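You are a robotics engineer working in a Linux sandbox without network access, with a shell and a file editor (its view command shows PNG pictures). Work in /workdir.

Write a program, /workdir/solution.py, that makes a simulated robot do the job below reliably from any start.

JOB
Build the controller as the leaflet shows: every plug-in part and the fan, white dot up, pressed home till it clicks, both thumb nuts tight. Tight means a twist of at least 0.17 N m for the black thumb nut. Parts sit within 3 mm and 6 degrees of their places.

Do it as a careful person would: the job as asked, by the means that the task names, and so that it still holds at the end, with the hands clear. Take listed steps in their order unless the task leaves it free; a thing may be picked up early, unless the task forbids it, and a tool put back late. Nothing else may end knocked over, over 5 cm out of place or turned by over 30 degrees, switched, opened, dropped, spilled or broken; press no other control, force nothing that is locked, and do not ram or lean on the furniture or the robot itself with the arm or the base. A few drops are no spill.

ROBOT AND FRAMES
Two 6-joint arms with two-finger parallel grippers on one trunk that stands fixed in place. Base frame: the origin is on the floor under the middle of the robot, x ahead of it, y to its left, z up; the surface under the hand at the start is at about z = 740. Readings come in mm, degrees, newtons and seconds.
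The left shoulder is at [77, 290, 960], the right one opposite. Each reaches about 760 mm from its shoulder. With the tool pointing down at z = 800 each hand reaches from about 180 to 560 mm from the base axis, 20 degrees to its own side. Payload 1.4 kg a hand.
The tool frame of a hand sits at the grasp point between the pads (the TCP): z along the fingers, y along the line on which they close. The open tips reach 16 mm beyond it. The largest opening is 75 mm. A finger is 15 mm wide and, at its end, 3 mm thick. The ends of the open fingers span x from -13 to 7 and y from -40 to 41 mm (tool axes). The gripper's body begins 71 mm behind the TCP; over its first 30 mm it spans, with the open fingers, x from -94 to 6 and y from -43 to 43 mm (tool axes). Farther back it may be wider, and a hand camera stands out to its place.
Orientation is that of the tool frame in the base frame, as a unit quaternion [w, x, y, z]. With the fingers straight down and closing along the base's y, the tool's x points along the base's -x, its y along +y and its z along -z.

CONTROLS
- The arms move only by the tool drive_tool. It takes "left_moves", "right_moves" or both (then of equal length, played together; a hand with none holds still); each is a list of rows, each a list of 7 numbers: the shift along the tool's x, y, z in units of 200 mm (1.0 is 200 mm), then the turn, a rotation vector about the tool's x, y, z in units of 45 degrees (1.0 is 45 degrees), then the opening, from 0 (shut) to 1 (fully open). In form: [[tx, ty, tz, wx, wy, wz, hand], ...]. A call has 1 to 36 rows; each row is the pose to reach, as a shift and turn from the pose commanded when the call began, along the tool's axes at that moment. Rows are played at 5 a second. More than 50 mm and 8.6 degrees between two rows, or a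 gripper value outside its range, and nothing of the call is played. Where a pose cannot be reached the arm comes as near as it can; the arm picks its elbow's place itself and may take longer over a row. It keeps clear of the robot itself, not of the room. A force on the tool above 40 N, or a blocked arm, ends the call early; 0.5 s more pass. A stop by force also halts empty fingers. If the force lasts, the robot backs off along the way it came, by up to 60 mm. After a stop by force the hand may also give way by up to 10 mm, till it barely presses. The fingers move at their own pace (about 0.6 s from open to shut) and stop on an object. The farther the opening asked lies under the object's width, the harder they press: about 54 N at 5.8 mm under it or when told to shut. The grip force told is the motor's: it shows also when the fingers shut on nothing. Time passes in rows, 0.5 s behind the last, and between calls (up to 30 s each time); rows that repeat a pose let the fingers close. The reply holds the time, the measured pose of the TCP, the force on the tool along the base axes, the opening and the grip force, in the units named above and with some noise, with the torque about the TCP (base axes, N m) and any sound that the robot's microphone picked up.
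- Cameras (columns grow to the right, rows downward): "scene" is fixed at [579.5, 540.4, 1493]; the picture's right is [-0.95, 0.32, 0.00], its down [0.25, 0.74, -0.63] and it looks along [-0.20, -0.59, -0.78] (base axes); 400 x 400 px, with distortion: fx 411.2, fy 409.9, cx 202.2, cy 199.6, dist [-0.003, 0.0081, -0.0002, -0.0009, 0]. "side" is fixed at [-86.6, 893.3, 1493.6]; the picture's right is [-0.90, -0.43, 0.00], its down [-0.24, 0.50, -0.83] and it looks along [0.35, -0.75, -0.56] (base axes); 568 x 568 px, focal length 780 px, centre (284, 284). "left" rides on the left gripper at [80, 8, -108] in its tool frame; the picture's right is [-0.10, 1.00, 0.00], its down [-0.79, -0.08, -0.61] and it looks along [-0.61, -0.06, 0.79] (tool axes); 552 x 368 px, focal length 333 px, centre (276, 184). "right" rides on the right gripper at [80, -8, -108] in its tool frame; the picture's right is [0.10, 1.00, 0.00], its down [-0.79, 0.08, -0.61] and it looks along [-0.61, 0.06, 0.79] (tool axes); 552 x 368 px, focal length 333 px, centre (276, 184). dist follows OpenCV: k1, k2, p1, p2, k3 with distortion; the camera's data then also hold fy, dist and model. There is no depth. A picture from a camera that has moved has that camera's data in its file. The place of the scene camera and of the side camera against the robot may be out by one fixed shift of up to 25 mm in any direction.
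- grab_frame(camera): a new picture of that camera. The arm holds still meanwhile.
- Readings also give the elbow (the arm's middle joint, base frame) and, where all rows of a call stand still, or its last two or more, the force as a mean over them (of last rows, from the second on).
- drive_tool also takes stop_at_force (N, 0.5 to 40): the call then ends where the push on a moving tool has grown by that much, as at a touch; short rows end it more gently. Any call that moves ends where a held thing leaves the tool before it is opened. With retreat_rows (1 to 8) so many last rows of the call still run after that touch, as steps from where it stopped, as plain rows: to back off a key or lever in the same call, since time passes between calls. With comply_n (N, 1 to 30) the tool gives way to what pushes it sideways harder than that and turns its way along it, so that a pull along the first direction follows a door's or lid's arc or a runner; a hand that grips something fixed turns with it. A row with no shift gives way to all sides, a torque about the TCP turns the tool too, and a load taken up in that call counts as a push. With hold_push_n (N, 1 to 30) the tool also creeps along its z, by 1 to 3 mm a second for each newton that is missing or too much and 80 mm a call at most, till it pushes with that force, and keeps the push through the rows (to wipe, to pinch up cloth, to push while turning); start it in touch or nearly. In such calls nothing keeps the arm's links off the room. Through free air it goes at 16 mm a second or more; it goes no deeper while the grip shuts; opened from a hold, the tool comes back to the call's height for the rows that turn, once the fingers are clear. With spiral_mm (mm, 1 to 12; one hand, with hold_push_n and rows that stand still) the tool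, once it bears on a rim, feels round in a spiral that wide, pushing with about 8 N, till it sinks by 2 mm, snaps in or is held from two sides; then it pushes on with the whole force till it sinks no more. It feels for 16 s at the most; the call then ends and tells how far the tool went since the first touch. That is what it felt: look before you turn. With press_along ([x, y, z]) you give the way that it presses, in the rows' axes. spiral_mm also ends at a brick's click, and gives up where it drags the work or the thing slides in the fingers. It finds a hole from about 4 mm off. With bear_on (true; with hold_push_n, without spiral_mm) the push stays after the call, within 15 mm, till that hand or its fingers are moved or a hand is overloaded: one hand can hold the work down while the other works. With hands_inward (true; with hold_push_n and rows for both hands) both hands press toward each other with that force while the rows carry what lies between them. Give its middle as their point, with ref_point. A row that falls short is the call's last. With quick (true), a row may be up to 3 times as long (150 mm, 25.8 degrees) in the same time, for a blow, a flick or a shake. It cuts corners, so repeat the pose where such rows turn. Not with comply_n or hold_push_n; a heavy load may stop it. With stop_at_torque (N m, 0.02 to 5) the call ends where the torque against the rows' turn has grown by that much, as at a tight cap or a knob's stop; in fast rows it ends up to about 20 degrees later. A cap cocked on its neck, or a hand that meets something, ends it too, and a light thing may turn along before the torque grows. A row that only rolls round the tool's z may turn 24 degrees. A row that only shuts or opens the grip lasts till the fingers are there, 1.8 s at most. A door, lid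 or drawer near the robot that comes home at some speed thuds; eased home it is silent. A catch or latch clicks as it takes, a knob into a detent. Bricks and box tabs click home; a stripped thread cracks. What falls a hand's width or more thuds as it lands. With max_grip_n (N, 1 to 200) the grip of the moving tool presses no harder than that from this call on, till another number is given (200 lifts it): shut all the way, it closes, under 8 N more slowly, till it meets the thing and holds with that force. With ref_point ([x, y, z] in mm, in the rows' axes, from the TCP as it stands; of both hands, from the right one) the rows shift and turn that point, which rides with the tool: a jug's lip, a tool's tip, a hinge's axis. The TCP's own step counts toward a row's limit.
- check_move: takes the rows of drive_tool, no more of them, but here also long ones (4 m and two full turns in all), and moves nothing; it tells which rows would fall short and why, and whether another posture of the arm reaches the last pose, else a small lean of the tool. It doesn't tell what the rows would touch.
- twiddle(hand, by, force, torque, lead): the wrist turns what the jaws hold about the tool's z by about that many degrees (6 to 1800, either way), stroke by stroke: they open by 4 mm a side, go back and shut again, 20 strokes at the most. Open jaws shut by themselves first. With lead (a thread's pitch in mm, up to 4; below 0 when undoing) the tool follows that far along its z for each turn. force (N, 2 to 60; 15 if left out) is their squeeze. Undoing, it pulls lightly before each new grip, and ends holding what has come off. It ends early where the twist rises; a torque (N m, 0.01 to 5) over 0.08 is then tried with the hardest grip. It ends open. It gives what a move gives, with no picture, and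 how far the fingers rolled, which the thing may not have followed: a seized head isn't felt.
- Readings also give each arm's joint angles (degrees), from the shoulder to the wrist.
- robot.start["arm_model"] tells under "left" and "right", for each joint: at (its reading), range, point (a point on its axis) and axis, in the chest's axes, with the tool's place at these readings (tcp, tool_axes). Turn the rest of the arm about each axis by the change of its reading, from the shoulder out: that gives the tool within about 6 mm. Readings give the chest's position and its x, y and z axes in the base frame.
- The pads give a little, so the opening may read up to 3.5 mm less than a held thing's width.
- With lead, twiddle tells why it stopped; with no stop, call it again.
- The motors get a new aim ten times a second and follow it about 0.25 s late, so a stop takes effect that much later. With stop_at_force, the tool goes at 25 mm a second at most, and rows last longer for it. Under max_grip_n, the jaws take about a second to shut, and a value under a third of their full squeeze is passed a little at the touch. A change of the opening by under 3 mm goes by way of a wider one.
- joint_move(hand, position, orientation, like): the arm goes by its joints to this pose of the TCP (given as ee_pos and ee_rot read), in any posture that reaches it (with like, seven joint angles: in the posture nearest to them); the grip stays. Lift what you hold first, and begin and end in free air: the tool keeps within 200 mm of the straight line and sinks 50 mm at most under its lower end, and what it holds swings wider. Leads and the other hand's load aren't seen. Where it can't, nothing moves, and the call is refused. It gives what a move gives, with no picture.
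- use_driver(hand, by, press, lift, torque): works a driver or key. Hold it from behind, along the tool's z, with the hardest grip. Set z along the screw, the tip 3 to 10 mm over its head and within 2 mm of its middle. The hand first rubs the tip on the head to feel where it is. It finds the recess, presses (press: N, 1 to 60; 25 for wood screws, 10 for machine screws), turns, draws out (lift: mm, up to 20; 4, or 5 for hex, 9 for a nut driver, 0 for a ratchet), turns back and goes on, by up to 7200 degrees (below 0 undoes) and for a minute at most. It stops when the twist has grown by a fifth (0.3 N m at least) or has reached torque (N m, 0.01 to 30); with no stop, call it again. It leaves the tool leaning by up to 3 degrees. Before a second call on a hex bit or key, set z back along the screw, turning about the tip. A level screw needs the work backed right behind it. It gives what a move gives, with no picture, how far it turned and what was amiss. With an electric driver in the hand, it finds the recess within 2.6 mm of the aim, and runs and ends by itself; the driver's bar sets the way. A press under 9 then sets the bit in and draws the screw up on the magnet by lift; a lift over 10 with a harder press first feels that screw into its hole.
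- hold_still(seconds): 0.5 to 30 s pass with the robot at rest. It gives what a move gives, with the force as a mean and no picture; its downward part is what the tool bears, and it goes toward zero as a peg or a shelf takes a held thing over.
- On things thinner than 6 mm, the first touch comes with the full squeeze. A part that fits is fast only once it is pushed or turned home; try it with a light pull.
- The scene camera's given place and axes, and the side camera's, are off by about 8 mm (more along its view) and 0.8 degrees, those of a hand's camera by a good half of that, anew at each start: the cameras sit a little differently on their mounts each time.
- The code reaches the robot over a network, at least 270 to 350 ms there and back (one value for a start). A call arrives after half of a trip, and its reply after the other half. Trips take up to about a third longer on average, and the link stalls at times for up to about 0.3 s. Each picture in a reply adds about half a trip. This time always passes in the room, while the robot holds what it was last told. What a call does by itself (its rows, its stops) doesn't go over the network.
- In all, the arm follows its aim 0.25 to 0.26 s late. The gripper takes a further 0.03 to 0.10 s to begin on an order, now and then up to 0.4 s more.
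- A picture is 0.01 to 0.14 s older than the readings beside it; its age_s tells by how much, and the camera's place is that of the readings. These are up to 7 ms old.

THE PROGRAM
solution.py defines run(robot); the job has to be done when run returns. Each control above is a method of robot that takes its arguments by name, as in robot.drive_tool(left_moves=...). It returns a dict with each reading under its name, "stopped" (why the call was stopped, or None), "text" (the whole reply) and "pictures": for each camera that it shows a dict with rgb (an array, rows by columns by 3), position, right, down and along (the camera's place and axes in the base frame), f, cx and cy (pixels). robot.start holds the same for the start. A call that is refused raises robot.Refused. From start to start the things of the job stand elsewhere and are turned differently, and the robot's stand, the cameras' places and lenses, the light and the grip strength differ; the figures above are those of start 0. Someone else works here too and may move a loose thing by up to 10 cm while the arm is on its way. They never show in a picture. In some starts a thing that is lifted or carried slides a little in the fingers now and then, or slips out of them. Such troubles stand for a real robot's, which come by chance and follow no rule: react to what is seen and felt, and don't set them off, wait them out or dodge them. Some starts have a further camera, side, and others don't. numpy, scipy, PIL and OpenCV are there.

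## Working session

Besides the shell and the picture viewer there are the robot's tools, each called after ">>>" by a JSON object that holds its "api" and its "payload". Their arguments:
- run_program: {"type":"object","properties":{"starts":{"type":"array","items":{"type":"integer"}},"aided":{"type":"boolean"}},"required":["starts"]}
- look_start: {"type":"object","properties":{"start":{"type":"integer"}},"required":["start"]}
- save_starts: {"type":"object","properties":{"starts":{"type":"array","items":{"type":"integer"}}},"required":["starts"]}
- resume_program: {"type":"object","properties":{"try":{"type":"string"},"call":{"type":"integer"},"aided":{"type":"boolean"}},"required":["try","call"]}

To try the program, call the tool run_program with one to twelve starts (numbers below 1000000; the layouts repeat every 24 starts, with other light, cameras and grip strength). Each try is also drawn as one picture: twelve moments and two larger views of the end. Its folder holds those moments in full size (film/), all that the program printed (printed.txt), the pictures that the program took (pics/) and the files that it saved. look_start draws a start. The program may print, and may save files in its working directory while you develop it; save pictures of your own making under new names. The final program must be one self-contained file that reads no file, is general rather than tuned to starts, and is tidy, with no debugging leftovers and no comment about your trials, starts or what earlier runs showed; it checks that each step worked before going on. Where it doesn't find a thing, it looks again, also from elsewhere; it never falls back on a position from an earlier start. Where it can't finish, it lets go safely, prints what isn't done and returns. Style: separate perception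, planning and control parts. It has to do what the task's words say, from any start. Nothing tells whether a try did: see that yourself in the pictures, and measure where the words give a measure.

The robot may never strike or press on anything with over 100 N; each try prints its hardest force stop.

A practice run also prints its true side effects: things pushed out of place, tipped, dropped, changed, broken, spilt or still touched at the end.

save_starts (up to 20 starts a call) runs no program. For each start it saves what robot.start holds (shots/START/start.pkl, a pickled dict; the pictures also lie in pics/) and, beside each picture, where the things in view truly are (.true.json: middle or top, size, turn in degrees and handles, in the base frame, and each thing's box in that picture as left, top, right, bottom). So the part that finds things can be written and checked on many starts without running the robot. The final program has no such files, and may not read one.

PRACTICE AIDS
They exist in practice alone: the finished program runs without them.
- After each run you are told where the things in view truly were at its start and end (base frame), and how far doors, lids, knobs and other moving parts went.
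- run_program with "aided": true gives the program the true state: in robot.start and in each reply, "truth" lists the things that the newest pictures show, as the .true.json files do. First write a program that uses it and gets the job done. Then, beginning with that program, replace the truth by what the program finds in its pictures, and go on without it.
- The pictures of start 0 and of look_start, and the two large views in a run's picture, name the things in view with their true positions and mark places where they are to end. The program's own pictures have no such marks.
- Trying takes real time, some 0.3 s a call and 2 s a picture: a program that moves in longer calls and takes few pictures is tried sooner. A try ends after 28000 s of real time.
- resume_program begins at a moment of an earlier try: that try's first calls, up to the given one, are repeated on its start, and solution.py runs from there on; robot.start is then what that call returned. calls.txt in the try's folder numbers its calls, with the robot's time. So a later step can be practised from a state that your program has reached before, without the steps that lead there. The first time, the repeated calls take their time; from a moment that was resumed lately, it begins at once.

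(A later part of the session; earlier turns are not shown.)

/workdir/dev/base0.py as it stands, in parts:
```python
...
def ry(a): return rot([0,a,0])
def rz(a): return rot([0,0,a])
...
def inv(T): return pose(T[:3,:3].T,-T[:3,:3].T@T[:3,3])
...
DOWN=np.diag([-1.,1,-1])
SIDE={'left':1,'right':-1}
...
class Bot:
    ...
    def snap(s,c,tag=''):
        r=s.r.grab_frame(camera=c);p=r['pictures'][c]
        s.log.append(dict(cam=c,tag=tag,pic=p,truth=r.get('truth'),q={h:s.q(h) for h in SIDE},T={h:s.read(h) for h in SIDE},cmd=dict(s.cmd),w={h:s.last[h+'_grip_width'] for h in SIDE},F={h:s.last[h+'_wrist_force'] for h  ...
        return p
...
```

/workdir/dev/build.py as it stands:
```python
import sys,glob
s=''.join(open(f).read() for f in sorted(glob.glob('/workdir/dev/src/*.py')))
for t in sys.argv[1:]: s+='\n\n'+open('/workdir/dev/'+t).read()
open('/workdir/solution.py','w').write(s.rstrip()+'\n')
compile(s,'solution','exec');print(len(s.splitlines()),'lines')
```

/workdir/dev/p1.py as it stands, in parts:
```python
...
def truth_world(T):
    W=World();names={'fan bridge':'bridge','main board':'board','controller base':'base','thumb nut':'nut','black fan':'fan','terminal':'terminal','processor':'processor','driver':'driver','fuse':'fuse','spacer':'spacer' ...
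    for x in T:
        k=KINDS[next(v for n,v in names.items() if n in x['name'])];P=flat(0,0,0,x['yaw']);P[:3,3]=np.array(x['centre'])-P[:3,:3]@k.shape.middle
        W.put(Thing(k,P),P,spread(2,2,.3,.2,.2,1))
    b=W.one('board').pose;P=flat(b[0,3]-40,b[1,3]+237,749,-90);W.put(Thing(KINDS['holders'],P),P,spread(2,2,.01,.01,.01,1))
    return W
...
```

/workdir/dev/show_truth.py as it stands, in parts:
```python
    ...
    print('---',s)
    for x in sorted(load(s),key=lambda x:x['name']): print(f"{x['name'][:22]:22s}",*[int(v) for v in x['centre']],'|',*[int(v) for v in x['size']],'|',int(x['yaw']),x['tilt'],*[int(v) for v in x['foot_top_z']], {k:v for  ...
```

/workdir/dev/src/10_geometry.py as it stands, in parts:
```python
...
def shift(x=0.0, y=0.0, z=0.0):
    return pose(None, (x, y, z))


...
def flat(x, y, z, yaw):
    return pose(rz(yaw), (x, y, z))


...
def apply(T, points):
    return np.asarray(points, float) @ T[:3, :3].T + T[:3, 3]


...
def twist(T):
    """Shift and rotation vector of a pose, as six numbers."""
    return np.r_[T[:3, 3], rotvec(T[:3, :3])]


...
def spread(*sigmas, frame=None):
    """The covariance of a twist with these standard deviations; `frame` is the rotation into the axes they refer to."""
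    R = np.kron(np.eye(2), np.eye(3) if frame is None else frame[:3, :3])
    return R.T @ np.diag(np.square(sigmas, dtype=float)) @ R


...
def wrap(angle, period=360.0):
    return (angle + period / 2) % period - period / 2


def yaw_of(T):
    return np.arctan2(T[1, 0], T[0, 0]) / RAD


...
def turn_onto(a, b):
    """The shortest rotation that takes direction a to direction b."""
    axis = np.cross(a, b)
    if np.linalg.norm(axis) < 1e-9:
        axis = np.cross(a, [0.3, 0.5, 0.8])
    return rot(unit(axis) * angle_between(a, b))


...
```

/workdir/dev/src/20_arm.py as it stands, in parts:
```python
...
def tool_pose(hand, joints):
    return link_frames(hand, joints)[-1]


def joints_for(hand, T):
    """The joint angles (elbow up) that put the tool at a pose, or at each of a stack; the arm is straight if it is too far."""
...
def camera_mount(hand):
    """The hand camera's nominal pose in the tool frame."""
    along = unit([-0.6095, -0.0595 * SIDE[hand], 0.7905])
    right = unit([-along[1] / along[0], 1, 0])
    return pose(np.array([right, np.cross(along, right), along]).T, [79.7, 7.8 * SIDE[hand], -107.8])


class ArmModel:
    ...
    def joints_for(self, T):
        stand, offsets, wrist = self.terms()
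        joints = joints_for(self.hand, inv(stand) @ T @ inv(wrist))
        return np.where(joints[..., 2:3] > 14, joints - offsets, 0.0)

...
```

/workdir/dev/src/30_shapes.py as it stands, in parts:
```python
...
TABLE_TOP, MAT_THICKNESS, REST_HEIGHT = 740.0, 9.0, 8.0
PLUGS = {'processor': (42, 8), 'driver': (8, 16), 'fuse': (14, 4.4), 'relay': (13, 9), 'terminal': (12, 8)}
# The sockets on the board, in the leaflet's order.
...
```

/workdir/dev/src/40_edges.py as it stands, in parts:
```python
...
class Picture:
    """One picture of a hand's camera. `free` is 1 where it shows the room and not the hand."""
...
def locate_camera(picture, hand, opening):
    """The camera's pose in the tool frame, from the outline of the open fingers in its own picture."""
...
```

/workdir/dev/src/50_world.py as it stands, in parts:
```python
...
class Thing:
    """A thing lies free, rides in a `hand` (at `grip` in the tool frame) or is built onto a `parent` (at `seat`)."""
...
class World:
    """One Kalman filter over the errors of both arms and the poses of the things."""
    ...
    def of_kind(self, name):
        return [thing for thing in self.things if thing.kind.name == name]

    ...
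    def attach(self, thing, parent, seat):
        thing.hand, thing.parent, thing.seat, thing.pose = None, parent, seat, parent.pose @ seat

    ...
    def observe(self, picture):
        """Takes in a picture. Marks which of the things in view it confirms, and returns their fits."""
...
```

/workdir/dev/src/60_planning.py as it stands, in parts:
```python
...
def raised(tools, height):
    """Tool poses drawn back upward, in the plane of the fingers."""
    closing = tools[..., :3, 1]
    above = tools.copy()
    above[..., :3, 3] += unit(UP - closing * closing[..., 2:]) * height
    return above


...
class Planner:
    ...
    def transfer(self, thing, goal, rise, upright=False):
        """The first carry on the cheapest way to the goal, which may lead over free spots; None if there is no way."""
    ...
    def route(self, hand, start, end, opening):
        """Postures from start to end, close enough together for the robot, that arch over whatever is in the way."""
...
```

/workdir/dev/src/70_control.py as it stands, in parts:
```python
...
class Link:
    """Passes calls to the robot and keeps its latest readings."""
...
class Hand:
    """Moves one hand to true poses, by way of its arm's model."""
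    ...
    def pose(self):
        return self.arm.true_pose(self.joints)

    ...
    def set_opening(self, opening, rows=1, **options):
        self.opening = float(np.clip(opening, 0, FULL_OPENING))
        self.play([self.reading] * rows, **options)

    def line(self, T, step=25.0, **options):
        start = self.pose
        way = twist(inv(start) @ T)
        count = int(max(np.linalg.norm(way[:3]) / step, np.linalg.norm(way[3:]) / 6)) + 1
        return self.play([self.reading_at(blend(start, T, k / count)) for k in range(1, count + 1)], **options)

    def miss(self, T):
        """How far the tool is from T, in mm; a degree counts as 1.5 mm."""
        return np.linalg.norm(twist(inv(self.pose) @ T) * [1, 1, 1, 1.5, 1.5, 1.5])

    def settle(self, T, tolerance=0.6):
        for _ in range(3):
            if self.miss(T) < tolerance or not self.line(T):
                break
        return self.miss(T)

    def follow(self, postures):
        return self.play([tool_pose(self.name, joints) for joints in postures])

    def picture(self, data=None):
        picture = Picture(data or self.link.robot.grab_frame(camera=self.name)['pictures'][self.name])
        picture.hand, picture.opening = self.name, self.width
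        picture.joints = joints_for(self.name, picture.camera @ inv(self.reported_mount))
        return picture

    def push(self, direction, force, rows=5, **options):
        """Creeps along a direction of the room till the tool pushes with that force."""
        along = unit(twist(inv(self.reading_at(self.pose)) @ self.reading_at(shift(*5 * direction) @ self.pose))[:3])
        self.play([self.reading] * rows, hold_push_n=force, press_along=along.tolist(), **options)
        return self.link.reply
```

```bash
cd /workdir/dev; cat > aid.py <<'E'
import pickle, time
np.set_printoptions(precision=2, suppress=True, linewidth=170)
NAMES={'fan bridge':'bridge','main board':'board','controller base':'base','thumb nut':'nut','black fan':'fan','terminal':'terminal','processor':'processor','driver':'driver','fuse':'fuse','spacer':'spacer','relay':'relay'}
def kind_of(x): return next((v for n,v in NAMES.items() if n in x['name']),None)
def truth_world(W,T):
    for x in T:
        k=KINDS[kind_of(x)];P=flat(0,0,0,x['yaw']);P[:3,3]=np.array(x['centre'])-P[:3,:3]@k.shape.middle
        P[2,3]={'board':758.6,'base':755.8,'bridge':760}.get(k.name,740 if x['foot_top_z'][0]<744 else 749)
        W.put(Thing(k,P),P,spread(1,1,.2,.2,.2,.7))
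    if W.one('board'):
        b=W.one('board').pose;P=flat(b[0,3]-40,b[1,3]+237,749,-90);W.put(Thing(KINDS['holders'],P),P,spread(2,2,.01,.01,.01,1))
def brief(r,h):
    t=[l for l in r['text'].splitlines() if not any(l.startswith(k) for k in('left_','right_','chest','clock','truth'))]
    return f"t{r['clock']:.0f} pos{np.array(r[h+'_ee_pos'])} F{np.array(r[h+'_wrist_force'])} T{np.array(r[h+'_ft_torque'])} w{r[h+'_grip_width']} g{r[h+'_finger_force']} {r['stopped']} | "+' '.join(t)[:400]
E
cat > t5.py <<'E'
class Job:
    def __init__(s,robot):
        s.world=World();s.link=Link(robot);s.planner=Planner(s.world);s.hands={h:Hand(s.link,s.world,h) for h in HANDS};s.truth=None
        for h,hand in s.hands.items():
            hand.reported_mount=camera_mount(h)
            hand.arm.eye,sup=locate_camera(Picture(robot.start['pictures'][h]),h,hand.width);print(h,'eye',twist(inv(camera_mount(h))@hand.arm.eye),sup)
    def look(s,hand,tag=''):
        r=s.link.robot.grab_frame(camera=hand.name);p=hand.picture(r['pictures'][hand.name]);s.truth=r.get('truth')
        d=twist(inv(hand.reading)@tool_pose(hand.name,p.joints))
        fits=s.world.observe(p)
        print(' look',tag,hand.name,d[:3],' '.join(f'{t.kind.name[:4]}:{f.support:.2f}/{f.surprise:.0f}' for t,f in fits.items()))
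        return fits
    def true(s,name,near):
        c=[x for x in s.truth or [] if kind_of(x)==name]
        return min(c,key=lambda x:np.linalg.norm(np.array(x['centre'])-near)) if c else None
    def go(s,hand,T,opening=None):
        if opening is not None: hand.opening=opening
        q=hand.arm.joints_for(T);ok=hand.follow(s.planner.route(hand.name,hand.joints,q,max(hand.opening,hand.width)))
        if not ok or hand.miss(T)>6: print('GO',hand.miss(T),brief(s.link.reply,hand.name))
    def park(s,hand):
        T=pose(rz(SIDE[hand.name]*50)@DOWN,[230,SIDE[hand.name]*480,960])
        if hand.miss(T)>60: s.go(hand,T)
    def use(s,name):
        s.park(s.hands[HANDS[1-HANDS.index(name)]]);return s.hands[name]
    def survey(s):
        for h in HANDS:
            hand=s.use(h)
            for x,y,z,pitch,yaw in((270,330,990,15,0),(410,300,980,5,10),(400,110,980,5,-15),(260,100,990,15,-15)):
                s.go(hand,pose(rz(yaw*SIDE[h])@ry(pitch)@DOWN,[x,y*SIDE[h],z]),0);s.look(hand,'survey')
            print(hand.arm.errors)
    def pick(s,tr):
        hand=s.use(tr.hand);th=tr.thing;tool=lambda:th.pose@tr.take@tr.grasp
        s.go(hand,raised(tool(),HOVER),tr.width+2*FINGER_PLAY);s.look(hand,'pre')
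        x=s.true(th.kind.name,th.middle)
        if x: print('  belief-truth',th.middle-x['centre'],wrap(yaw_of(th.pose)-x['yaw'],180))
        hand.line(raised(tool(),14));hand.settle(raised(tool(),14),1)
        hand.line(tool(),8);print('  down',twist(inv(tool())@hand.pose),brief(s.link.reply,tr.hand));hand.settle(tool(),.8)
        at=hand.pose;hand.set_opening(0);print('  shut',tr.width,twist(inv(at)@hand.pose),brief(s.link.reply,tr.hand))
        g=inv(at)@th.pose;n=inv(tr.take@tr.grasp);mid=apply(g,th.shape.middle);mid[1]=apply(n,th.shape.middle)[1]
        g[:3,:3]=turn_onto(g[:3,:3]@n[1,:3],[0,1,0])@g[:3,:3];g[:3,3]=mid-g[:3,:3]@th.shape.middle
        th.hand,th.grip,th.grip_doubt=tr.hand,g,spread(1,.4,.7,.8,1,.8,frame=g)
        hand.line(raised(hand.pose,HOVER));print('  up',brief(s.link.reply,tr.hand))
        return hand
    def hover(s,hand,th,goal,height,sym):
        tool=lambda h:shift(0,0,h)@goal()@sym@inv(th.grip)
        s.go(hand,tool(height+15));hand.line(tool(height));hand.settle(tool(height),1)
        for k in range(3):
            g=th.grip;s.look(hand,'hover');print('  grip change',twist(th.grip@inv(g)),'miss',twist(inv(hand.pose)@tool(height)))
            P=hand.pose@th.grip;x=s.true(th.kind.name,P[:3,3])
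            if x: print('  belief-truth',apply(P,th.shape.middle)-x['centre'],wrap(yaw_of(P)-x['yaw'],180),x['tilt'],[(n,s.world.one(n).middle-s.true(n,0)['centre']) for n in('base','board') if s.true(n,0) and s.world.one(n) is not th])
            m=hand.miss(tool(height));hand.settle(tool(height),.4)
            if m<1.2: break
        return tool
    def report(s,tag,hand,th,goal):
        print('  '+tag,twist(inv(goal)@hand.pose@th.grip),brief(s.link.reply,hand.name))
    def release(s,hand,tr,up=HOVER):
        hand.set_opening(tr.width+2*FINGER_PLAY);hand.line(raised(hand.pose,up))
def run(robot):
    s=Job(robot);W=s.world;truth_world(W,robot.start['truth']);s.survey()
    base,board=W.one('base'),W.one('board');seat=shift(0,0,10.8)
    tr=s.planner.transfer(board,base.pose@seat,68);hand=s.pick(tr)
    tool=s.hover(hand,board,lambda:base.pose@seat,66,tr.leave)
    for h in(63,61,59,57,55):
        hand.line(tool(h));s.report(f'h{h}',hand,board,base.pose@seat)
    if (hand.pose@board.grip)[2,3]-(base.pose@seat)[2,3]<57 and hand.link.reply[hand.name+'_wrist_force'][2]<6:
        hand.line(tool(2),5,stop_at_force=15);s.report('slid',hand,board,base.pose@seat)
    else:
        hand.line(tool(64));hand.push(-UP,10,spiral_mm=4);s.report('spiral',hand,board,base.pose@seat)
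    hand.push(-UP,8);s.report('push',hand,board,base.pose@seat)
    s.release(hand,tr);W.put(board,base.pose@seat,spread(1,1,.3,.2,.2,.5));s.look(hand,'after');print(twist(inv(base.pose@seat)@board.pose),s.true('board',0))
    left={n:W.of_kind(n) for n in KINDS}
    for k,(n,x,y) in enumerate(SOCKETS):
        th=left[n].pop();goal=lambda:board.pose@shift(x,y,0);tr=s.planner.transfer(th,goal(),30);print('==',n,tr.hand,tr.final)
        if not tr.final: continue
        hand=s.pick(tr);tool=s.hover(hand,th,goal,11,tr.leave)
        if k%2==0:
            for h in(8,6,4,2,0,-2,-4,-6):
                hand.line(tool(h));s.report(f'h{h}',hand,th,goal()@tr.leave)
                if 'click' in s.link.reply['text']: break
        else:
            hand.line(tool(8));hand.push(-UP,25,spiral_mm=3);s.report('spiral',hand,th,goal()@tr.leave)
        s.release(hand,tr);W.put(th,goal(),spread(1,1,2,1,1,2));s.look(hand,'after');print('  seated',twist(inv(goal())@th.pose),s.true(n,th.middle));W.attach(th,board,shift(x,y,0))
E
python3 build.py aid.py t5.py
```

```text
1272 lines
```

>>> {"api": "run_program", "payload": {"starts": [0], "aided": true}}

```text
start 0: the program ran to its end; ended at 473 s after 321 calls; force stops 1, the hardest at 42 N; side effects: none; picture: runs/009_start0/film.png
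truly, at the start (base frame, mm): grey controller base middle [411.0, -73.0, 788.0], turned -90.0 degrees; green main board middle [551.0, -105.0, 768.0], turned -90.0 degrees; white spacer middle [350.0, 204.0, 771.0], turned 10.0 degrees; white spacer middle [318.0, -196.0, 762.0], turned 159.0 degrees; grey fan bridge middle [377.0, -309.0, 761.0], turned -90.0 degrees; processor module middle [325.0, 287.0, 749.0], turned -14.0 degrees; purple driver module middle [522.0, 210.0, 759.0], turned 82.0 degrees; purple driver module middle [607.0, 195.0, 759.0], turned 104.0 degrees; purple driver module middle [473.0, 159.0, 759.0], turned 160.0 degrees; yellow relay middle [358.0, 67.0, 760.0], turned -130.0 degrees; red fuse middle [375.0, 136.0, 759.0], turned -20.0 degrees; orange terminal middle [304.0, -67.0, 751.0], turned -30.0 degrees; orange terminal middle [439.0, 202.0, 760.0], turned 117.0 degrees; black thumb nut middle [573.0, -259.0, 756.0], turned -153.0 degrees; black thumb nut middle [583.0, -364.0, 756.0], turned 148.0 degrees; black fan middle [448.0, -271.0, 759.0], turned 37.0 degrees
truly, at the end (base frame, mm): grey controller base middle [409.0, -83.0, 788.0], turned -91.0 degrees; green main board middle [409.0, -83.0, 776.0], turned -91.0 degrees; white spacer middle [350.0, 204.0, 771.0], turned 10.0 degrees; white spacer middle [318.0, -196.0, 762.0], turned 159.0 degrees; grey fan bridge middle [377.0, -309.0, 761.0], turned -90.0 degrees; processor module middle [463.0, 53.0, 762.0], turned -66.0 degrees; purple driver module middle [378.0, -88.0, 778.0], turned 89.0 degrees; purple driver module middle [378.0, -52.0, 778.0], turned 89.0 degrees; purple driver module middle [384.0, 5.0, 777.0], turned -97.0 degrees; yellow relay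 middle [444.0, -135.0, 779.0], turned 88.0 degrees; red fuse middle [408.0, -74.0, 777.0], turned 173.0 degrees; orange terminal middle [372.0, -163.0, 779.0], turned 89.0 degrees; orange terminal middle [411.0, 239.0, 751.0], turned -58.0 degrees; black thumb nut middle [573.0, -259.0, 756.0], turned -153.0 degrees; black thumb nut middle [583.0, -364.0, 756.0], turned 148.0 degrees; black fan middle [448.0, -271.0, 759.0], turned 37.0 degrees
1.5   0.09  0.09 -0.1 ] {'name': 'orange terminal', 'centre': [304.0, -67.0, 751.0], 'size': [16.0, 13.0, 22.0], 'yaw': -30.0, 'tilt': 0, 'foot_top_z': [740.0, 761.0]}
== terminal right True
 look pre right [ 0.17 -0.22  0.49] base:0.81/5 brid:0.92/0 boar:0.72/2 spac:0.45/7 term:0.85/0
  belief-truth [-0.1   0.54 -0.42] 0.23582105792385732
  down [ 0.26 -0.05  0.07 -0.01  0.05  0.27] t444 pos[300.7 -60.5 768.1] F[ 0.6 -1.3  0.8] T[0.01 0.03 0.  ] w20.4 g0.0 None | right joints allow a turn about the tool's z of: [40.0, -200.0] stops so far: 1, the hardest at 42 N
  shut 12.3 [0.49 0.06 0.42 0.02 0.1  0.36] t445 pos[300.3 -60.2 767.7] F[ 0.2 -0.8 -0.5] T[-0.03  0.01  0.01] w11.9 g53.8 None | right joints allow a turn about the tool's z of: [40.0, -200.0] stops so far: 1, the hardest at 42 N
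  up t447 pos[301.6 -60.2 805.3] F[ 0.   0.6 -1. ] T[ 0.   -0.01 -0.02] w11.9 g54.1 None | right joints allow a turn about the tool's z of: [40.0, -200.0] stops so far: 1, the hardest at 42 N
 look hover right [0.4  0.03 0.89] term:0.67/1 base:0.86/1 boar:0.68/19 spac:0.50/7 hold:0.70/0
  grip change [ 0.3   0.44 -0.01  0.24 -0.17  0.27] miss [ 0.53 -1.09  0.17 -0.1   0.2  -0.25]
  belief-truth [-0.8   1.28  0.12] -0.36739039735930135 1 [('base', array([-0.24,  0.55, -0.04])), ('board', array([-0.21,  0.96,  0.22]))]
 look hover right [ 0.25 -0.43  0.27] term:0.69/0 base:0.83/8 boar:0.69/11 spac:0.49/7 hold:0.70/0
  grip change [ 0.12  0.01  0.04 -0.07 -0.46  0.1 ] miss [-0.08 -0.11 -0.61  0.1   0.5  -0.1 ]
  belief-truth [-0.88  0.71 -0.69] -0.2104071077669829 1 [('base', array([-0.27,  0.57, -0.01])), ('board', array([-0.2 ,  0.93,  0.22]))]
  spiral [-1.25  0.73 -0.91  0.9   0.49 -0.15] t470 pos[ 369.5 -159.3  791.1] F[0.3 2.9 4.7] T[ 0.01 -0.05  0.  ] w11.9 g53.9 stopped in row 5 (right hand): it sank and bears again, or is held from two sides; the commanded pose is now the measured one | right joints allow a turn about the tool's z of: [180.0, -50.0] the right tool went since the first touch: [0.3, 0.9, -5.6] heard: snap stops so far: 1, the hardest at 42 N stopped in row 5 (right hand): it sank and bears again, or is held from two sides; the commanded pose is now the measured one
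 look after right [ 0.42 -0.49  0.23] base:0.85/1 boar:0.75/18 spac:0.58/7 hold:0.74/0 term:0.93/0
  seated [ 0.33 -0.18 -0.61  0.02  0.09 -0.06] {'name': 'orange terminal', 'centre': [372.0, -163.0, 779.0], 'size': [16.0, 13.0, 22.0], 'yaw': 89.0, 'tilt': 0, 'foot_top_z': [768.0, 789.0]}
```

```bash
cd /workdir; cat > dev/pr.sh <<'E'
#!/bin/bash
sed -E "s/(left|right) joints allow a turn about the tool's z of: \[[^]]*\]//g; s/stops so far: [0-9]+, the hardest at [0-9]+ N//; s/; the commanded pose is now the measured one//g; s/'(name|size)': [^,]*(, [0-9.]+, [0-9.]+\])?, //g; s/\| +$//; s/ +/ /g" /workdir/runs/$1/printed.txt
E
chmod +x dev/pr.sh; dev/pr.sh 009_start0 | head -105 | cut -c1-330
```

```text
left eye [-1.6 -3.18 4.67 -0.19 0.03 0.04] 0.8740178148482876
right eye [ 1.14 -0.49 2.39 -0.14 0.03 0.13] 0.9089775643263123
GO 13.211523896223833 t6 pos[275.8 318.9 986.4] F[2.2 0.1 0.1] T[0.02 0. 0.03] w0.0 g40.9 None | left hand out of reach, approached as far as the arm can: row 6 (row 6: joint 4 at its end (1 is at the shoulder); short by 12.0 mm and 1.0 degrees) 
 look survey left [ 0.16 -0.53 -0.25] hold:0.93/3 base:0.76/3 boar:0.95/1 proc:0.80/1 spac:0.67/0 rela:0.66/0 driv:0.69/0 term:0.95/0 fuse:0.71/0
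GO 103.30960286058401 t8 pos[307.3 316.4 986.9] F[-0.4 -0.4 -0.3] T[ 0.01 -0.03 0. ] w0.0 g40.9 None | left hand out of reach, approached as far as the arm can: row 2 (row 2: joint 4 at its end (1 is at the shoulder); short by 34.0 mm and 2.0 degrees) 
 look survey left [ 0.4 -0.16 -0.4 ] hold:0.97/1 proc:0.82/1 spac:0.67/0 rela:0.72/0 driv:0.61/0 fuse:0.70/0 driv:0.76/0 term:0.94/0
GO 219.8660522547838 t10 pos[313.9 309.5 986.9] F[-0.8 0.7 -1.4] T[ 0. 0. -0.02] w0.0 g40.7 None | left hand out of reach, approached as far as the arm can: row 1 (row 1: joint 4 at its end (1 is at the shoulder); short by 23.0 mm and 2.0 degrees) 
 look survey left [ 0.18 -0.21 -0.63] hold:0.97/0 base:0.74/0 proc:0.79/0 boar:0.93/0 spac:0.70/0 rela:0.76/0 driv:0.64/0 fuse:0.68/0 term:0.93/0 driv:0.73/0
GO 195.69694130431347 t12 pos[314.8 283.9 985.5] F[-1.2 0. -1.5] T[-0.01 -0.01 -0.01] w0.0 g40.9 None | left hand out of reach, approached as far as the arm can: row 1 (row 1: joint 4 at its end (1 is at the shoulder); short by 13.0 mm and 1.0 degrees) 
 look survey left [ 0.06 -0.48 -0.47] hold:0.97/1 base:0.75/0 boar:0.94/0 proc:0.66/0 spac:0.78/0 rela:0.74/0 driv:0.69/0 fuse:0.72/0 term:0.95/0
[-0.15 -0.99 0.84 -1.85 0.71 1.37 0.07 0.02 0.04 -0.02 0.06 -0.02 -1.09 -0.27 -0.63 0.16 -0.09 0.01 0.37 -0.06 0.22 -0.05 -0.15 -0.03]
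 look survey right [-0.44 -0.31 0.3 ] base:0.88/2 boar:0.83/2 brid:0.94/1 spac:0.55/0 term:0.83/0
 look survey right [-0.69 -0.29 0.5 ] boar:0.94/3 brid:0.98/2 base:0.86/0 fan:0.87/0 nut:0.70/0
GO 176.75469575334677 t22 pos[ 411.7 -282. 981.4] F[-1.9 -0.4 -0.8] T[ 0.01 -0.03 0. ] w0.0 g40.0 None | right hand out of reach, approached as far as the arm can: row 1 (row 1: joint 4 at its end (1 is at the shoulder); short by 11.0 mm and 1.0 degrees) 
 look survey right [-0.45 -0.33 0.53] boar:0.94/2 brid:0.98/1 base:0.87/0 fan:0.87/0 nut:0.67/0
GO 151.81847114567344 t24 pos[ 370.4 -199.1 982.1] F[ 2.4 1.2 -0.4] T[-0.02 0.02 -0.02] w0.0 g39.9 None | right hand out of reach, approached as far as the arm can: row 3 (row 3: joint 4 at its end (1 is at the shoulder); short by 12.0 mm and 1.0 degrees) 
 look survey right [ 0.21 -0.52 0.46] base:0.92/2 brid:0.97/2 hold:0.97/3 boar:0.95/1 fan:0.87/1 spac:0.92/0 rela:0.71/0 nut:0.68/0 term:0.71/0
[ 0.43 0.85 -0.44 1.12 1.86 -0.59 0.06 0.02 -0.06 0.06 0.22 -0.06 2.76 2.03 0.75 -0.18 -0.29 0.02 -1.26 0.69 -0.45 0.25 0.17 -0.05]
 look pre right [0.5 0.21 1.05] boar:0.91/5
 belief-truth [ 0.33 0.01 -0.1 ] 0.05885288017113055
 down [ 1.46 -0.44 -1.05 0.05 0.16 -0.19] t36 pos[ 553.7 -112.9 784.9] F[0.6 0.3 0.5] T[ 0.01 0. -0.03] w34.0 g0.1 None 
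 shut 26.0 [-1.84 0.62 -1.86 -0.25 0. -0.07] t41 pos[ 555. -112.4 785.2] F[-2.3 -0.5 -0.1] T[ 0.01 -0.02 -0.01] w25.5 g53.7 None 
 up t42 pos[ 553.3 -113.6 821.6] F[ 1.5 1.5 -1.4] T[-0.03 0. 0. ] w25.5 g54.1 None 
 look hover right [ 0.11 -0.23 0.69] boar:0.85/1 nut:0.81/0 driv:0.79/1
 grip change [ 0.41 -0.13 -0.29 -0.3 -0.6 -0.01] miss [-1.81 0.7 0.02 0.3 0.74 0.1 ]
 belief-truth [-0.32 -0.26 1. ] 0.17727263640922786 1 [('base', array([ 0.18, 0.44, -0.56]))]
 look hover right [-0.19 -0.51 0.69] boar:0.85/0 nut:0.84/2 driv:0.84/0
 grip change [ 0.01 0.01 -0.01 0.01 0. -0. ] miss [ 0.65 0.52 0.25 -0.22 -0.12 0.12]
 belief-truth [-0.25 0.83 1.01] 0.019274573475826173 0 [('base', array([ 0.18, 0.43, -0.56]))]
 h63 [ 0.15 -0.76 64.31 0. -0.12 -0.06] t56 pos[412.7 -78.3 854.2] F[ 1.3 0.4 -1. ] T[0.02 0.04 0.03] w25.5 g53.6 None 
 h61 [ 0.25 -0.05 61.93 -0. 0.13 -0.13] t57 pos[413.4 -78.5 851.8] F[-1.5 0. -1. ] T[-0.04 0.04 -0.02] w25.5 g53.8 None 
 h59 [ 0.07 0.43 59.44 -0.01 0.36 -0.1 ] t58 pos[413.9 -78.4 849.3] F[-0.8 -0.5 -0.2] T[-0.02 -0.03 0.01] w25.5 g54.0 None 
 h57 [-0.62 -0.27 56.83 -0.12 0.17 0.34] t59 pos[413.3 -77.6 846.7] F[-0.1 -0.4 -1.2] T[-0.03 0.01 -0.01] w25.5 g53.9 None 
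 h55 [-0.4 -0.58 55.23 -0.11 -0.12 -0.05] t60 pos[412.9 -77.7 845.1] F[ 0.1 0.6 -1. ] T[-0.01 -0.01 0.05] w25.5 g54.1 None 
 slid [-1.07 -0.55 46.07 -0.23 0.68 0.07] t62 pos[413. -77.3 835.9] F[ 0.7 -0.2 0. ] T[0.08 0.01 0.02] w25.7 g54.0 stopped in row 5 (right hand): the force on the tool changed by as much as was asked; the commanded pose now lies on the row's line, as far along as the tool got | stopped in row 5 (right hand): the force on the too
 push [-1.11 -0.99 44.86 -0.12 0.57 0.05] t64 pos[412.5 -77.2 834.7] F[-0.9 -3.2 9.2] T[0.83 0.05 0.03] w25.7 g53.9 None 
 look after right [-0.46 -0.33 0.71] base:0.42/0 boar:0.19/10 hold:0.70/2 nut:0.78/1 driv:0.76/2
[ 0. -0.02 0. 0. -0. 0. ] {'centre': [411.0, -74.0, 813.0], 'yaw': -90.0, 'tilt': 7, 'foot_top_z': [788.0, 837.0]}
== processor left True
 look pre left [-0.18 -0.34 -0.33] proc:0.67/1 spac:0.52/1 fuse:0.66/1 driv:0.88/0 driv:0.54/0
 belief-truth [-0.01 -0.5 -0.17] 0.13372429729848534
 down [ 0.27 -0.64 0.53 0.1 -0.21 0.05] t78 pos[321.2 286.5 764.9] F[0.6 0.6 1. ] T[-0.02 -0.02 0. ] w24.0 g0.0 None 
 shut 16.0 [ 0.42 -0.22 -0.26 0.01 0.11 -0. ] t83 pos[320.2 287.6 765.3] F[-0.2 0.2 -0.2] T[-0.04 0.02 -0.05] w16.9 g53.9 None 
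 up t84 pos[319.6 288.2 804.6] F[-0.5 0.1 -0.9] T[0.03 0. 0.02] w16.9 g54.1 None 
GO 52.292055402907124 t88 pos[447.5 25.4 822.9] F[ 2.4 15.6 0.5] T[ 0.05 -0.25 -0.02] w0.0 g41.5 None 
 look hover left [-7.91 1.29 1.3 ] proc:0.00/0 base:0.57/16 boar:0.90/2 rela:0.86/3 term:0.76/2
 grip change [0. 0. 0. 0. 0. 0.] miss [-59.32 3.85 2.29 0.07 -14.08 2.65]
 belief-truth [-23.21 -20.27 30.68] -19.430849896504455 34 [('base', array([ 2.11, 10.46, -0.5 ])), ('board', array([ 4.08, 8.44, -0.32]))]
 look hover left [-0.58 -0.06 -0.78] proc:0.02/0 base:0.50/5 boar:0.83/3 spac:0.33/6 term:0.75/1 nut:0.39/8 nut:0.33/8
 grip change [0. 0. 0. 0. 0. 0.] miss [-1.47 2.19 -1.46 -0.08 0.07 0.23]
 belief-truth [-18.93 -82.47 22.52] -21.84935898433328 34 [('base', array([ 2.13, 10.45, -0.49])), ('board', array([ 3.95, 8.39, -0.26]))]
 look hover left [-0.15 -0.21 -0.63] proc:0.02/0 base:0.57/1 boar:0.81/3 spac:0.31/6 term:0.77/0 nut:0.50/12 nut:0.32/8
 grip change [0. 0. 0. 0. 0. 0.] miss [ 0.41 -0.29 1.03 0.1 0.06 -0.16]
 belief-truth [-16.36 -83.88 25.29] -22.22775929298912 34 [('base', array([ 2.23, 7.17, -0.5 ])), ('board', array([ 3.95, 8.42, -0.22]))]
 h8 [-0.46 -0.33 8.18 0.11 0.1 0.1 ] t108 pos[444.8 -32.7 804.4] F[0.4 0.7 0.1] T[0. 0. 0.01] w0.0 g0.0 None 
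 h6 [ 0.44 -0.2 6.48 0.11 0.1 0.1 ] t109 pos[444.9 -33.6 802.7] F[-0.8 1.4 0. ] T[0.01 0.03 0.01] w0.0 g0.0 None 
 h4 [ 0.23 0.94 3.7 -0.32 -0.14 0.31] t110 pos[446.2 -33.3 799.9] F[-0.9 -0.5 0.4] T[ 0.02 -0.04 -0.02] w0.0 g0.1 None 
 h2 [-1.09 -0.81 -0.1 -0.54 -0.05 -0.04] t112 pos[444.6 -32.1 796.1] F[ 0. -0.5 0.3] T[ 0.01 -0.01 0.03] w0.0 g0.0 None 
 h0 [-0.81 -0.85 -1.22 0.06 0.35 -0.23] t113 pos[444.3 -32.6 795. ] F[-0.1 0.1 -0.9] T[ 0.04 0. -0.01] w0.0 g0.0 None 
 h-2 [ 0.08 0.97 -0.79 0.29 -0.07 -0.13] t114 pos[446. -33.3 795.4] F[-0.4 0.2 0.5] T[ 0.01 -0.01 0.03] w0.0 g0.0 None 
 h-4 [ 0.47 0.3 -4.19 0.37 -0.15 -0.12] t115 pos[445.3 -33.7 792. ] F[ 1.4 -1. -0.2] T[0. 0.02 0.04] w0.0 g0.1 None 
 h-6 [ 0.53 1.16 -3.99 0.18 0.01 0.19] t116 pos[446.2 -33.8 792.2] F[-1.5 1.8 0.9] T[0.01 0. 0.02] w0.0 g0.1 None 
 look after left [-0. 0.13 -0.73] boar:0.80/3 base:0.77/1 proc:0.18/1 fan:0.77/9 term:0.76/0
 seated [-0.16 0.02 0. 0.04 0.09 0.05] {'centre': [463.0, 54.0, 762.0], 'yaw': -68.0, 'tilt': 34, 'foot_top_z': [744.0, 781.0]}
== driver left True
 look pre left [ 0.45 0.09 -0.06] hold:0.91/5 driv:0.90/0 driv:0.86/0 driv:0.87/1
 belief-truth [-0.11 0.11 -0.37] 0.08505153396771448
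 down [ 0.25 0.38 -1.16 -0.02 0.16 -0.29] t129 pos[470.8 160.6 778.6] F[-1.2 -0.2 0.5] T[ 0.01 -0.02 -0.01] w26.0 g0.0 None 
 shut 18.3 [ 0.31 0.75 0.48 -0.01 0. -0.13] t134 pos[471.1 160.2 777.7] F[-1. -0.2 0.6] T[0.02 0. 0.07] w16.9 g53.8 None 
 up t135 pos[470.1 160.6 815.2] F[-0.4 -0.2 -1.1] T[-0.01 -0.01 -0.02] w16.9 g54.4 None 
GO 47.81802158491848 t140 pos[370. 6.4 866.4] F[-0.5 0.4 0.7] T[ 0.01 0.01 -0.01] w16.9 g53.6 None | left hand out of reach, approached as far as the arm can: row 15 (row 15: joint 6 at its end (1 is at the shoulder); short by 10.0 mm and 3.0 degrees) 
 look hover left [ 0.24 -0.02 -0.78] driv:0.52/0 base:0.81/9 boar:0.84/2 hold:0.88/25 driv:0.78/1
 grip change [ 0.8 -0.04 0.5 -0.22 -3.97 0.3 ] miss [23.75 -8.23 44.13 0.71 2.55 -8.5 ]
 belief-truth [ 1.2 1.64 -1.93] 0.6381724671487206 2 [('base', array([ 2.03, 6.63, -0.62])), ('board', array([ 2.35, 0.35, -0.22]))]
 look hover left [ 0.21 -0.44 -0.71] driv:0.56/0 base:0.84/2 boar:0.89/0 hold:0.89/2 driv:0.78/1
 grip change [-0.39 0.08 0.41 0.31 0.52 0.11] miss [23.57 -4.36 35.25 0.17 1.35 -8.08]
 belief-truth [ 0.59 1.25 -2.16] 0.04766990068296195 2 [('base', array([ 1.14, 0.46, -0.62])), ('board', array([ 2.14, 0.16, -0.21]))]
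 look hover left [ 0.35 -0.21 -0.51] driv:0.52/0 base:0.83/0 boar:0.89/0 hold:0.87/1 driv:0.82/0
 grip change [-0.07 0.04 0.08 0.14 0.12 0.08] miss [22.32 -2.03 30. 0.28 0.93 -7.83]
 belief-truth [ 1.51 0.91 -1.64] 0.2858152036790784 3 [('base', array([ 0.99, 0.4 , -0.64])), ('board', array([ 2.01, 0.1 , -0.2 ]))]
 spiral [-21.51 4.77 -2.22 -0.39 -2.8 -7.45] t178 pos[383.2 7.1 795.3] F[-1.6 -1.7 6.7] T[0.03 0.02 0.06] w16.9 g54.2 None | left hand out of reach, approached as far as the arm can: row 5 (row 5: joint 6 at its end (1 is at the shoulder); short by 0.0 mm and 0.0 degrees) the left tool went since the first touch: [0.0, 0.7, 0.0]
 look after left [ 0.36 -0.25 -0.46] base:0.85/0 boar:0.82/0 hold:0.86/1 driv:0.91/17 driv:0.80/0 term:0.87/0
 seated [-19.97 4.39 -0.14 -0.49 0.2 -4.95] {'centre': [383.0, 4.0, 777.0], 'yaw': -96.0, 'tilt': 0, 'foot_top_z': [767.0, 787.0]}
== driver left True
 look pre left [ 0.08 -0.06 -0.04] driv:0.84/1
 belief-truth [-0.15 0.46 -0.45] 0.09301970697089246
 down [-0.33 -0.56 -2.29 -0.03 -0.1 0.14] t191 pos[602. 194.7 777.2] F[ 1. -0.3 0. ] T[ 0.01 0.02 -0.01] w21.9 g0.2 None 
 shut 13.7 [-0.9 -0.3 -0.15 0.01 -0.13 -0.02] t196 pos[604.7 195.5 776.9] F[ 0.1 0.6 -0.1] T[-0.04 0.02 0.04] w12.8 g53.8 None 
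 up t197 pos[603.3 195.7 813. ] F[-1.4 0.5 -0.4] T[-0.02 -0.03 0. ] w12.8 g54.7 None 
 look hover left [-0.06 -0.65 -0.53] driv:0.72/1 base:0.76/5 boar:0.78/5 hold:0.78/4 nut:0.69/3
 grip change [ 1.22 0.04 0.29 0.07 -0.5 0.35] miss [-0.1 1.01 -2.49 0.49 0.41 -0.61]
 belief-truth [ 0.1 0.96 -0.95] -0.36247009218722326 1 [('base', array([ 0.41, 0.4 , -0.45])), ('board', array([ 1.48, 0.17, -0.14]))]
 look hover left [-0.22 -0.43 -0.38] driv:0.73/0 base:0.78/1 boar:0.79/1 hold:0.79/1 nut:0.71/1
 grip change [ 0.04 0.01 0.01 0.03 -0.23 0.04] miss [-0.1 0.11 0.42 0.1 0.3 -0.13]
 belief-truth [-0.25 0.71 -0.31] -0.1081004115784765 1 [('base', array([ 0.32, 0.46, -0.37])), ('board', array([ 1.37, 0.2 , -0.14]))]
 h8 [ 0.36 0.84 8.92 -0.05 -0.13 0.03] t216 pos[376. -48.1 806.4] F[-0.1 0.7 0. ] T[-0.03 0.01 0.01] w12.8 g54.1 None 
 h6 [ 0.36 -0.52 6.23 0.06 0.01 0.12] t217 pos[377.4 -48.1 803.7] F[-1.4 2.5 1.1] T[0.01 0.01 0.01] w12.8 g54.2 None 
 h4 [ 0.25 -0.13 5.73 0.06 0.01 0.12] t218 pos[377. -48.2 803.2] F[0.9 1.2 2.7] T[0. 0.05 0.03] w12.8 g54.2 None 
 h2 [-0.08 0.56 4.51 0.06 -0.13 0.03] t219 pos[376.3 -48.6 802. ] F[-1.6 0.9 7.4] T[0. 0.01 0.04] w12.8 g54.1 None 
 h0 [ 1.01 0.02 3.44 -0.05 -0.27 -0.05] t220 pos[376.8 -47.6 800.9] F[-4.7 3.5 12.3] T[ 0.01 -0.03 0.05] w12.8 g53.7 None 
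 h-2 [ 0.98 0.42 -1.91 -0.41 -0.29 -0.16] t221 pos[376.2 -47.7 795.5] F[-3.5 1.4 16.5] T[ 0.05 -0.01 0.01] w12.8 g54.1 None | heard: snap 
 h-4 [ 1.06 0.16 -2.56 0.07 -0.23 -0.41] t222 pos[376.7 -47.6 794.9] F[-4.5 2.6 18.5] T[ 0.04 -0.08 0.03] w12.8 g53.5 None 
 h-6 [ 1.18 0.24 -3.2 0.06 -0.68 -0.31] t224 pos[376.6 -47.7 794.3] F[-5.6 2.6 24.3] T[ 0.05 -0.04 -0.03] w12.8 g54.1 None 
 look after left [-0.31 -0.22 -0.2 ] base:0.81/1 boar:0.82/2 hold:0.81/1 driv:0.95/0 nut:0.74/1
 seated [ 0.13 0.26 0.82 -0.07 -0.19 -0.81] {'centre': [378.0, -52.0, 778.0], 'yaw': 88.0, 'tilt': 0, 'foot_top_z': [768.0, 787.0]}
```

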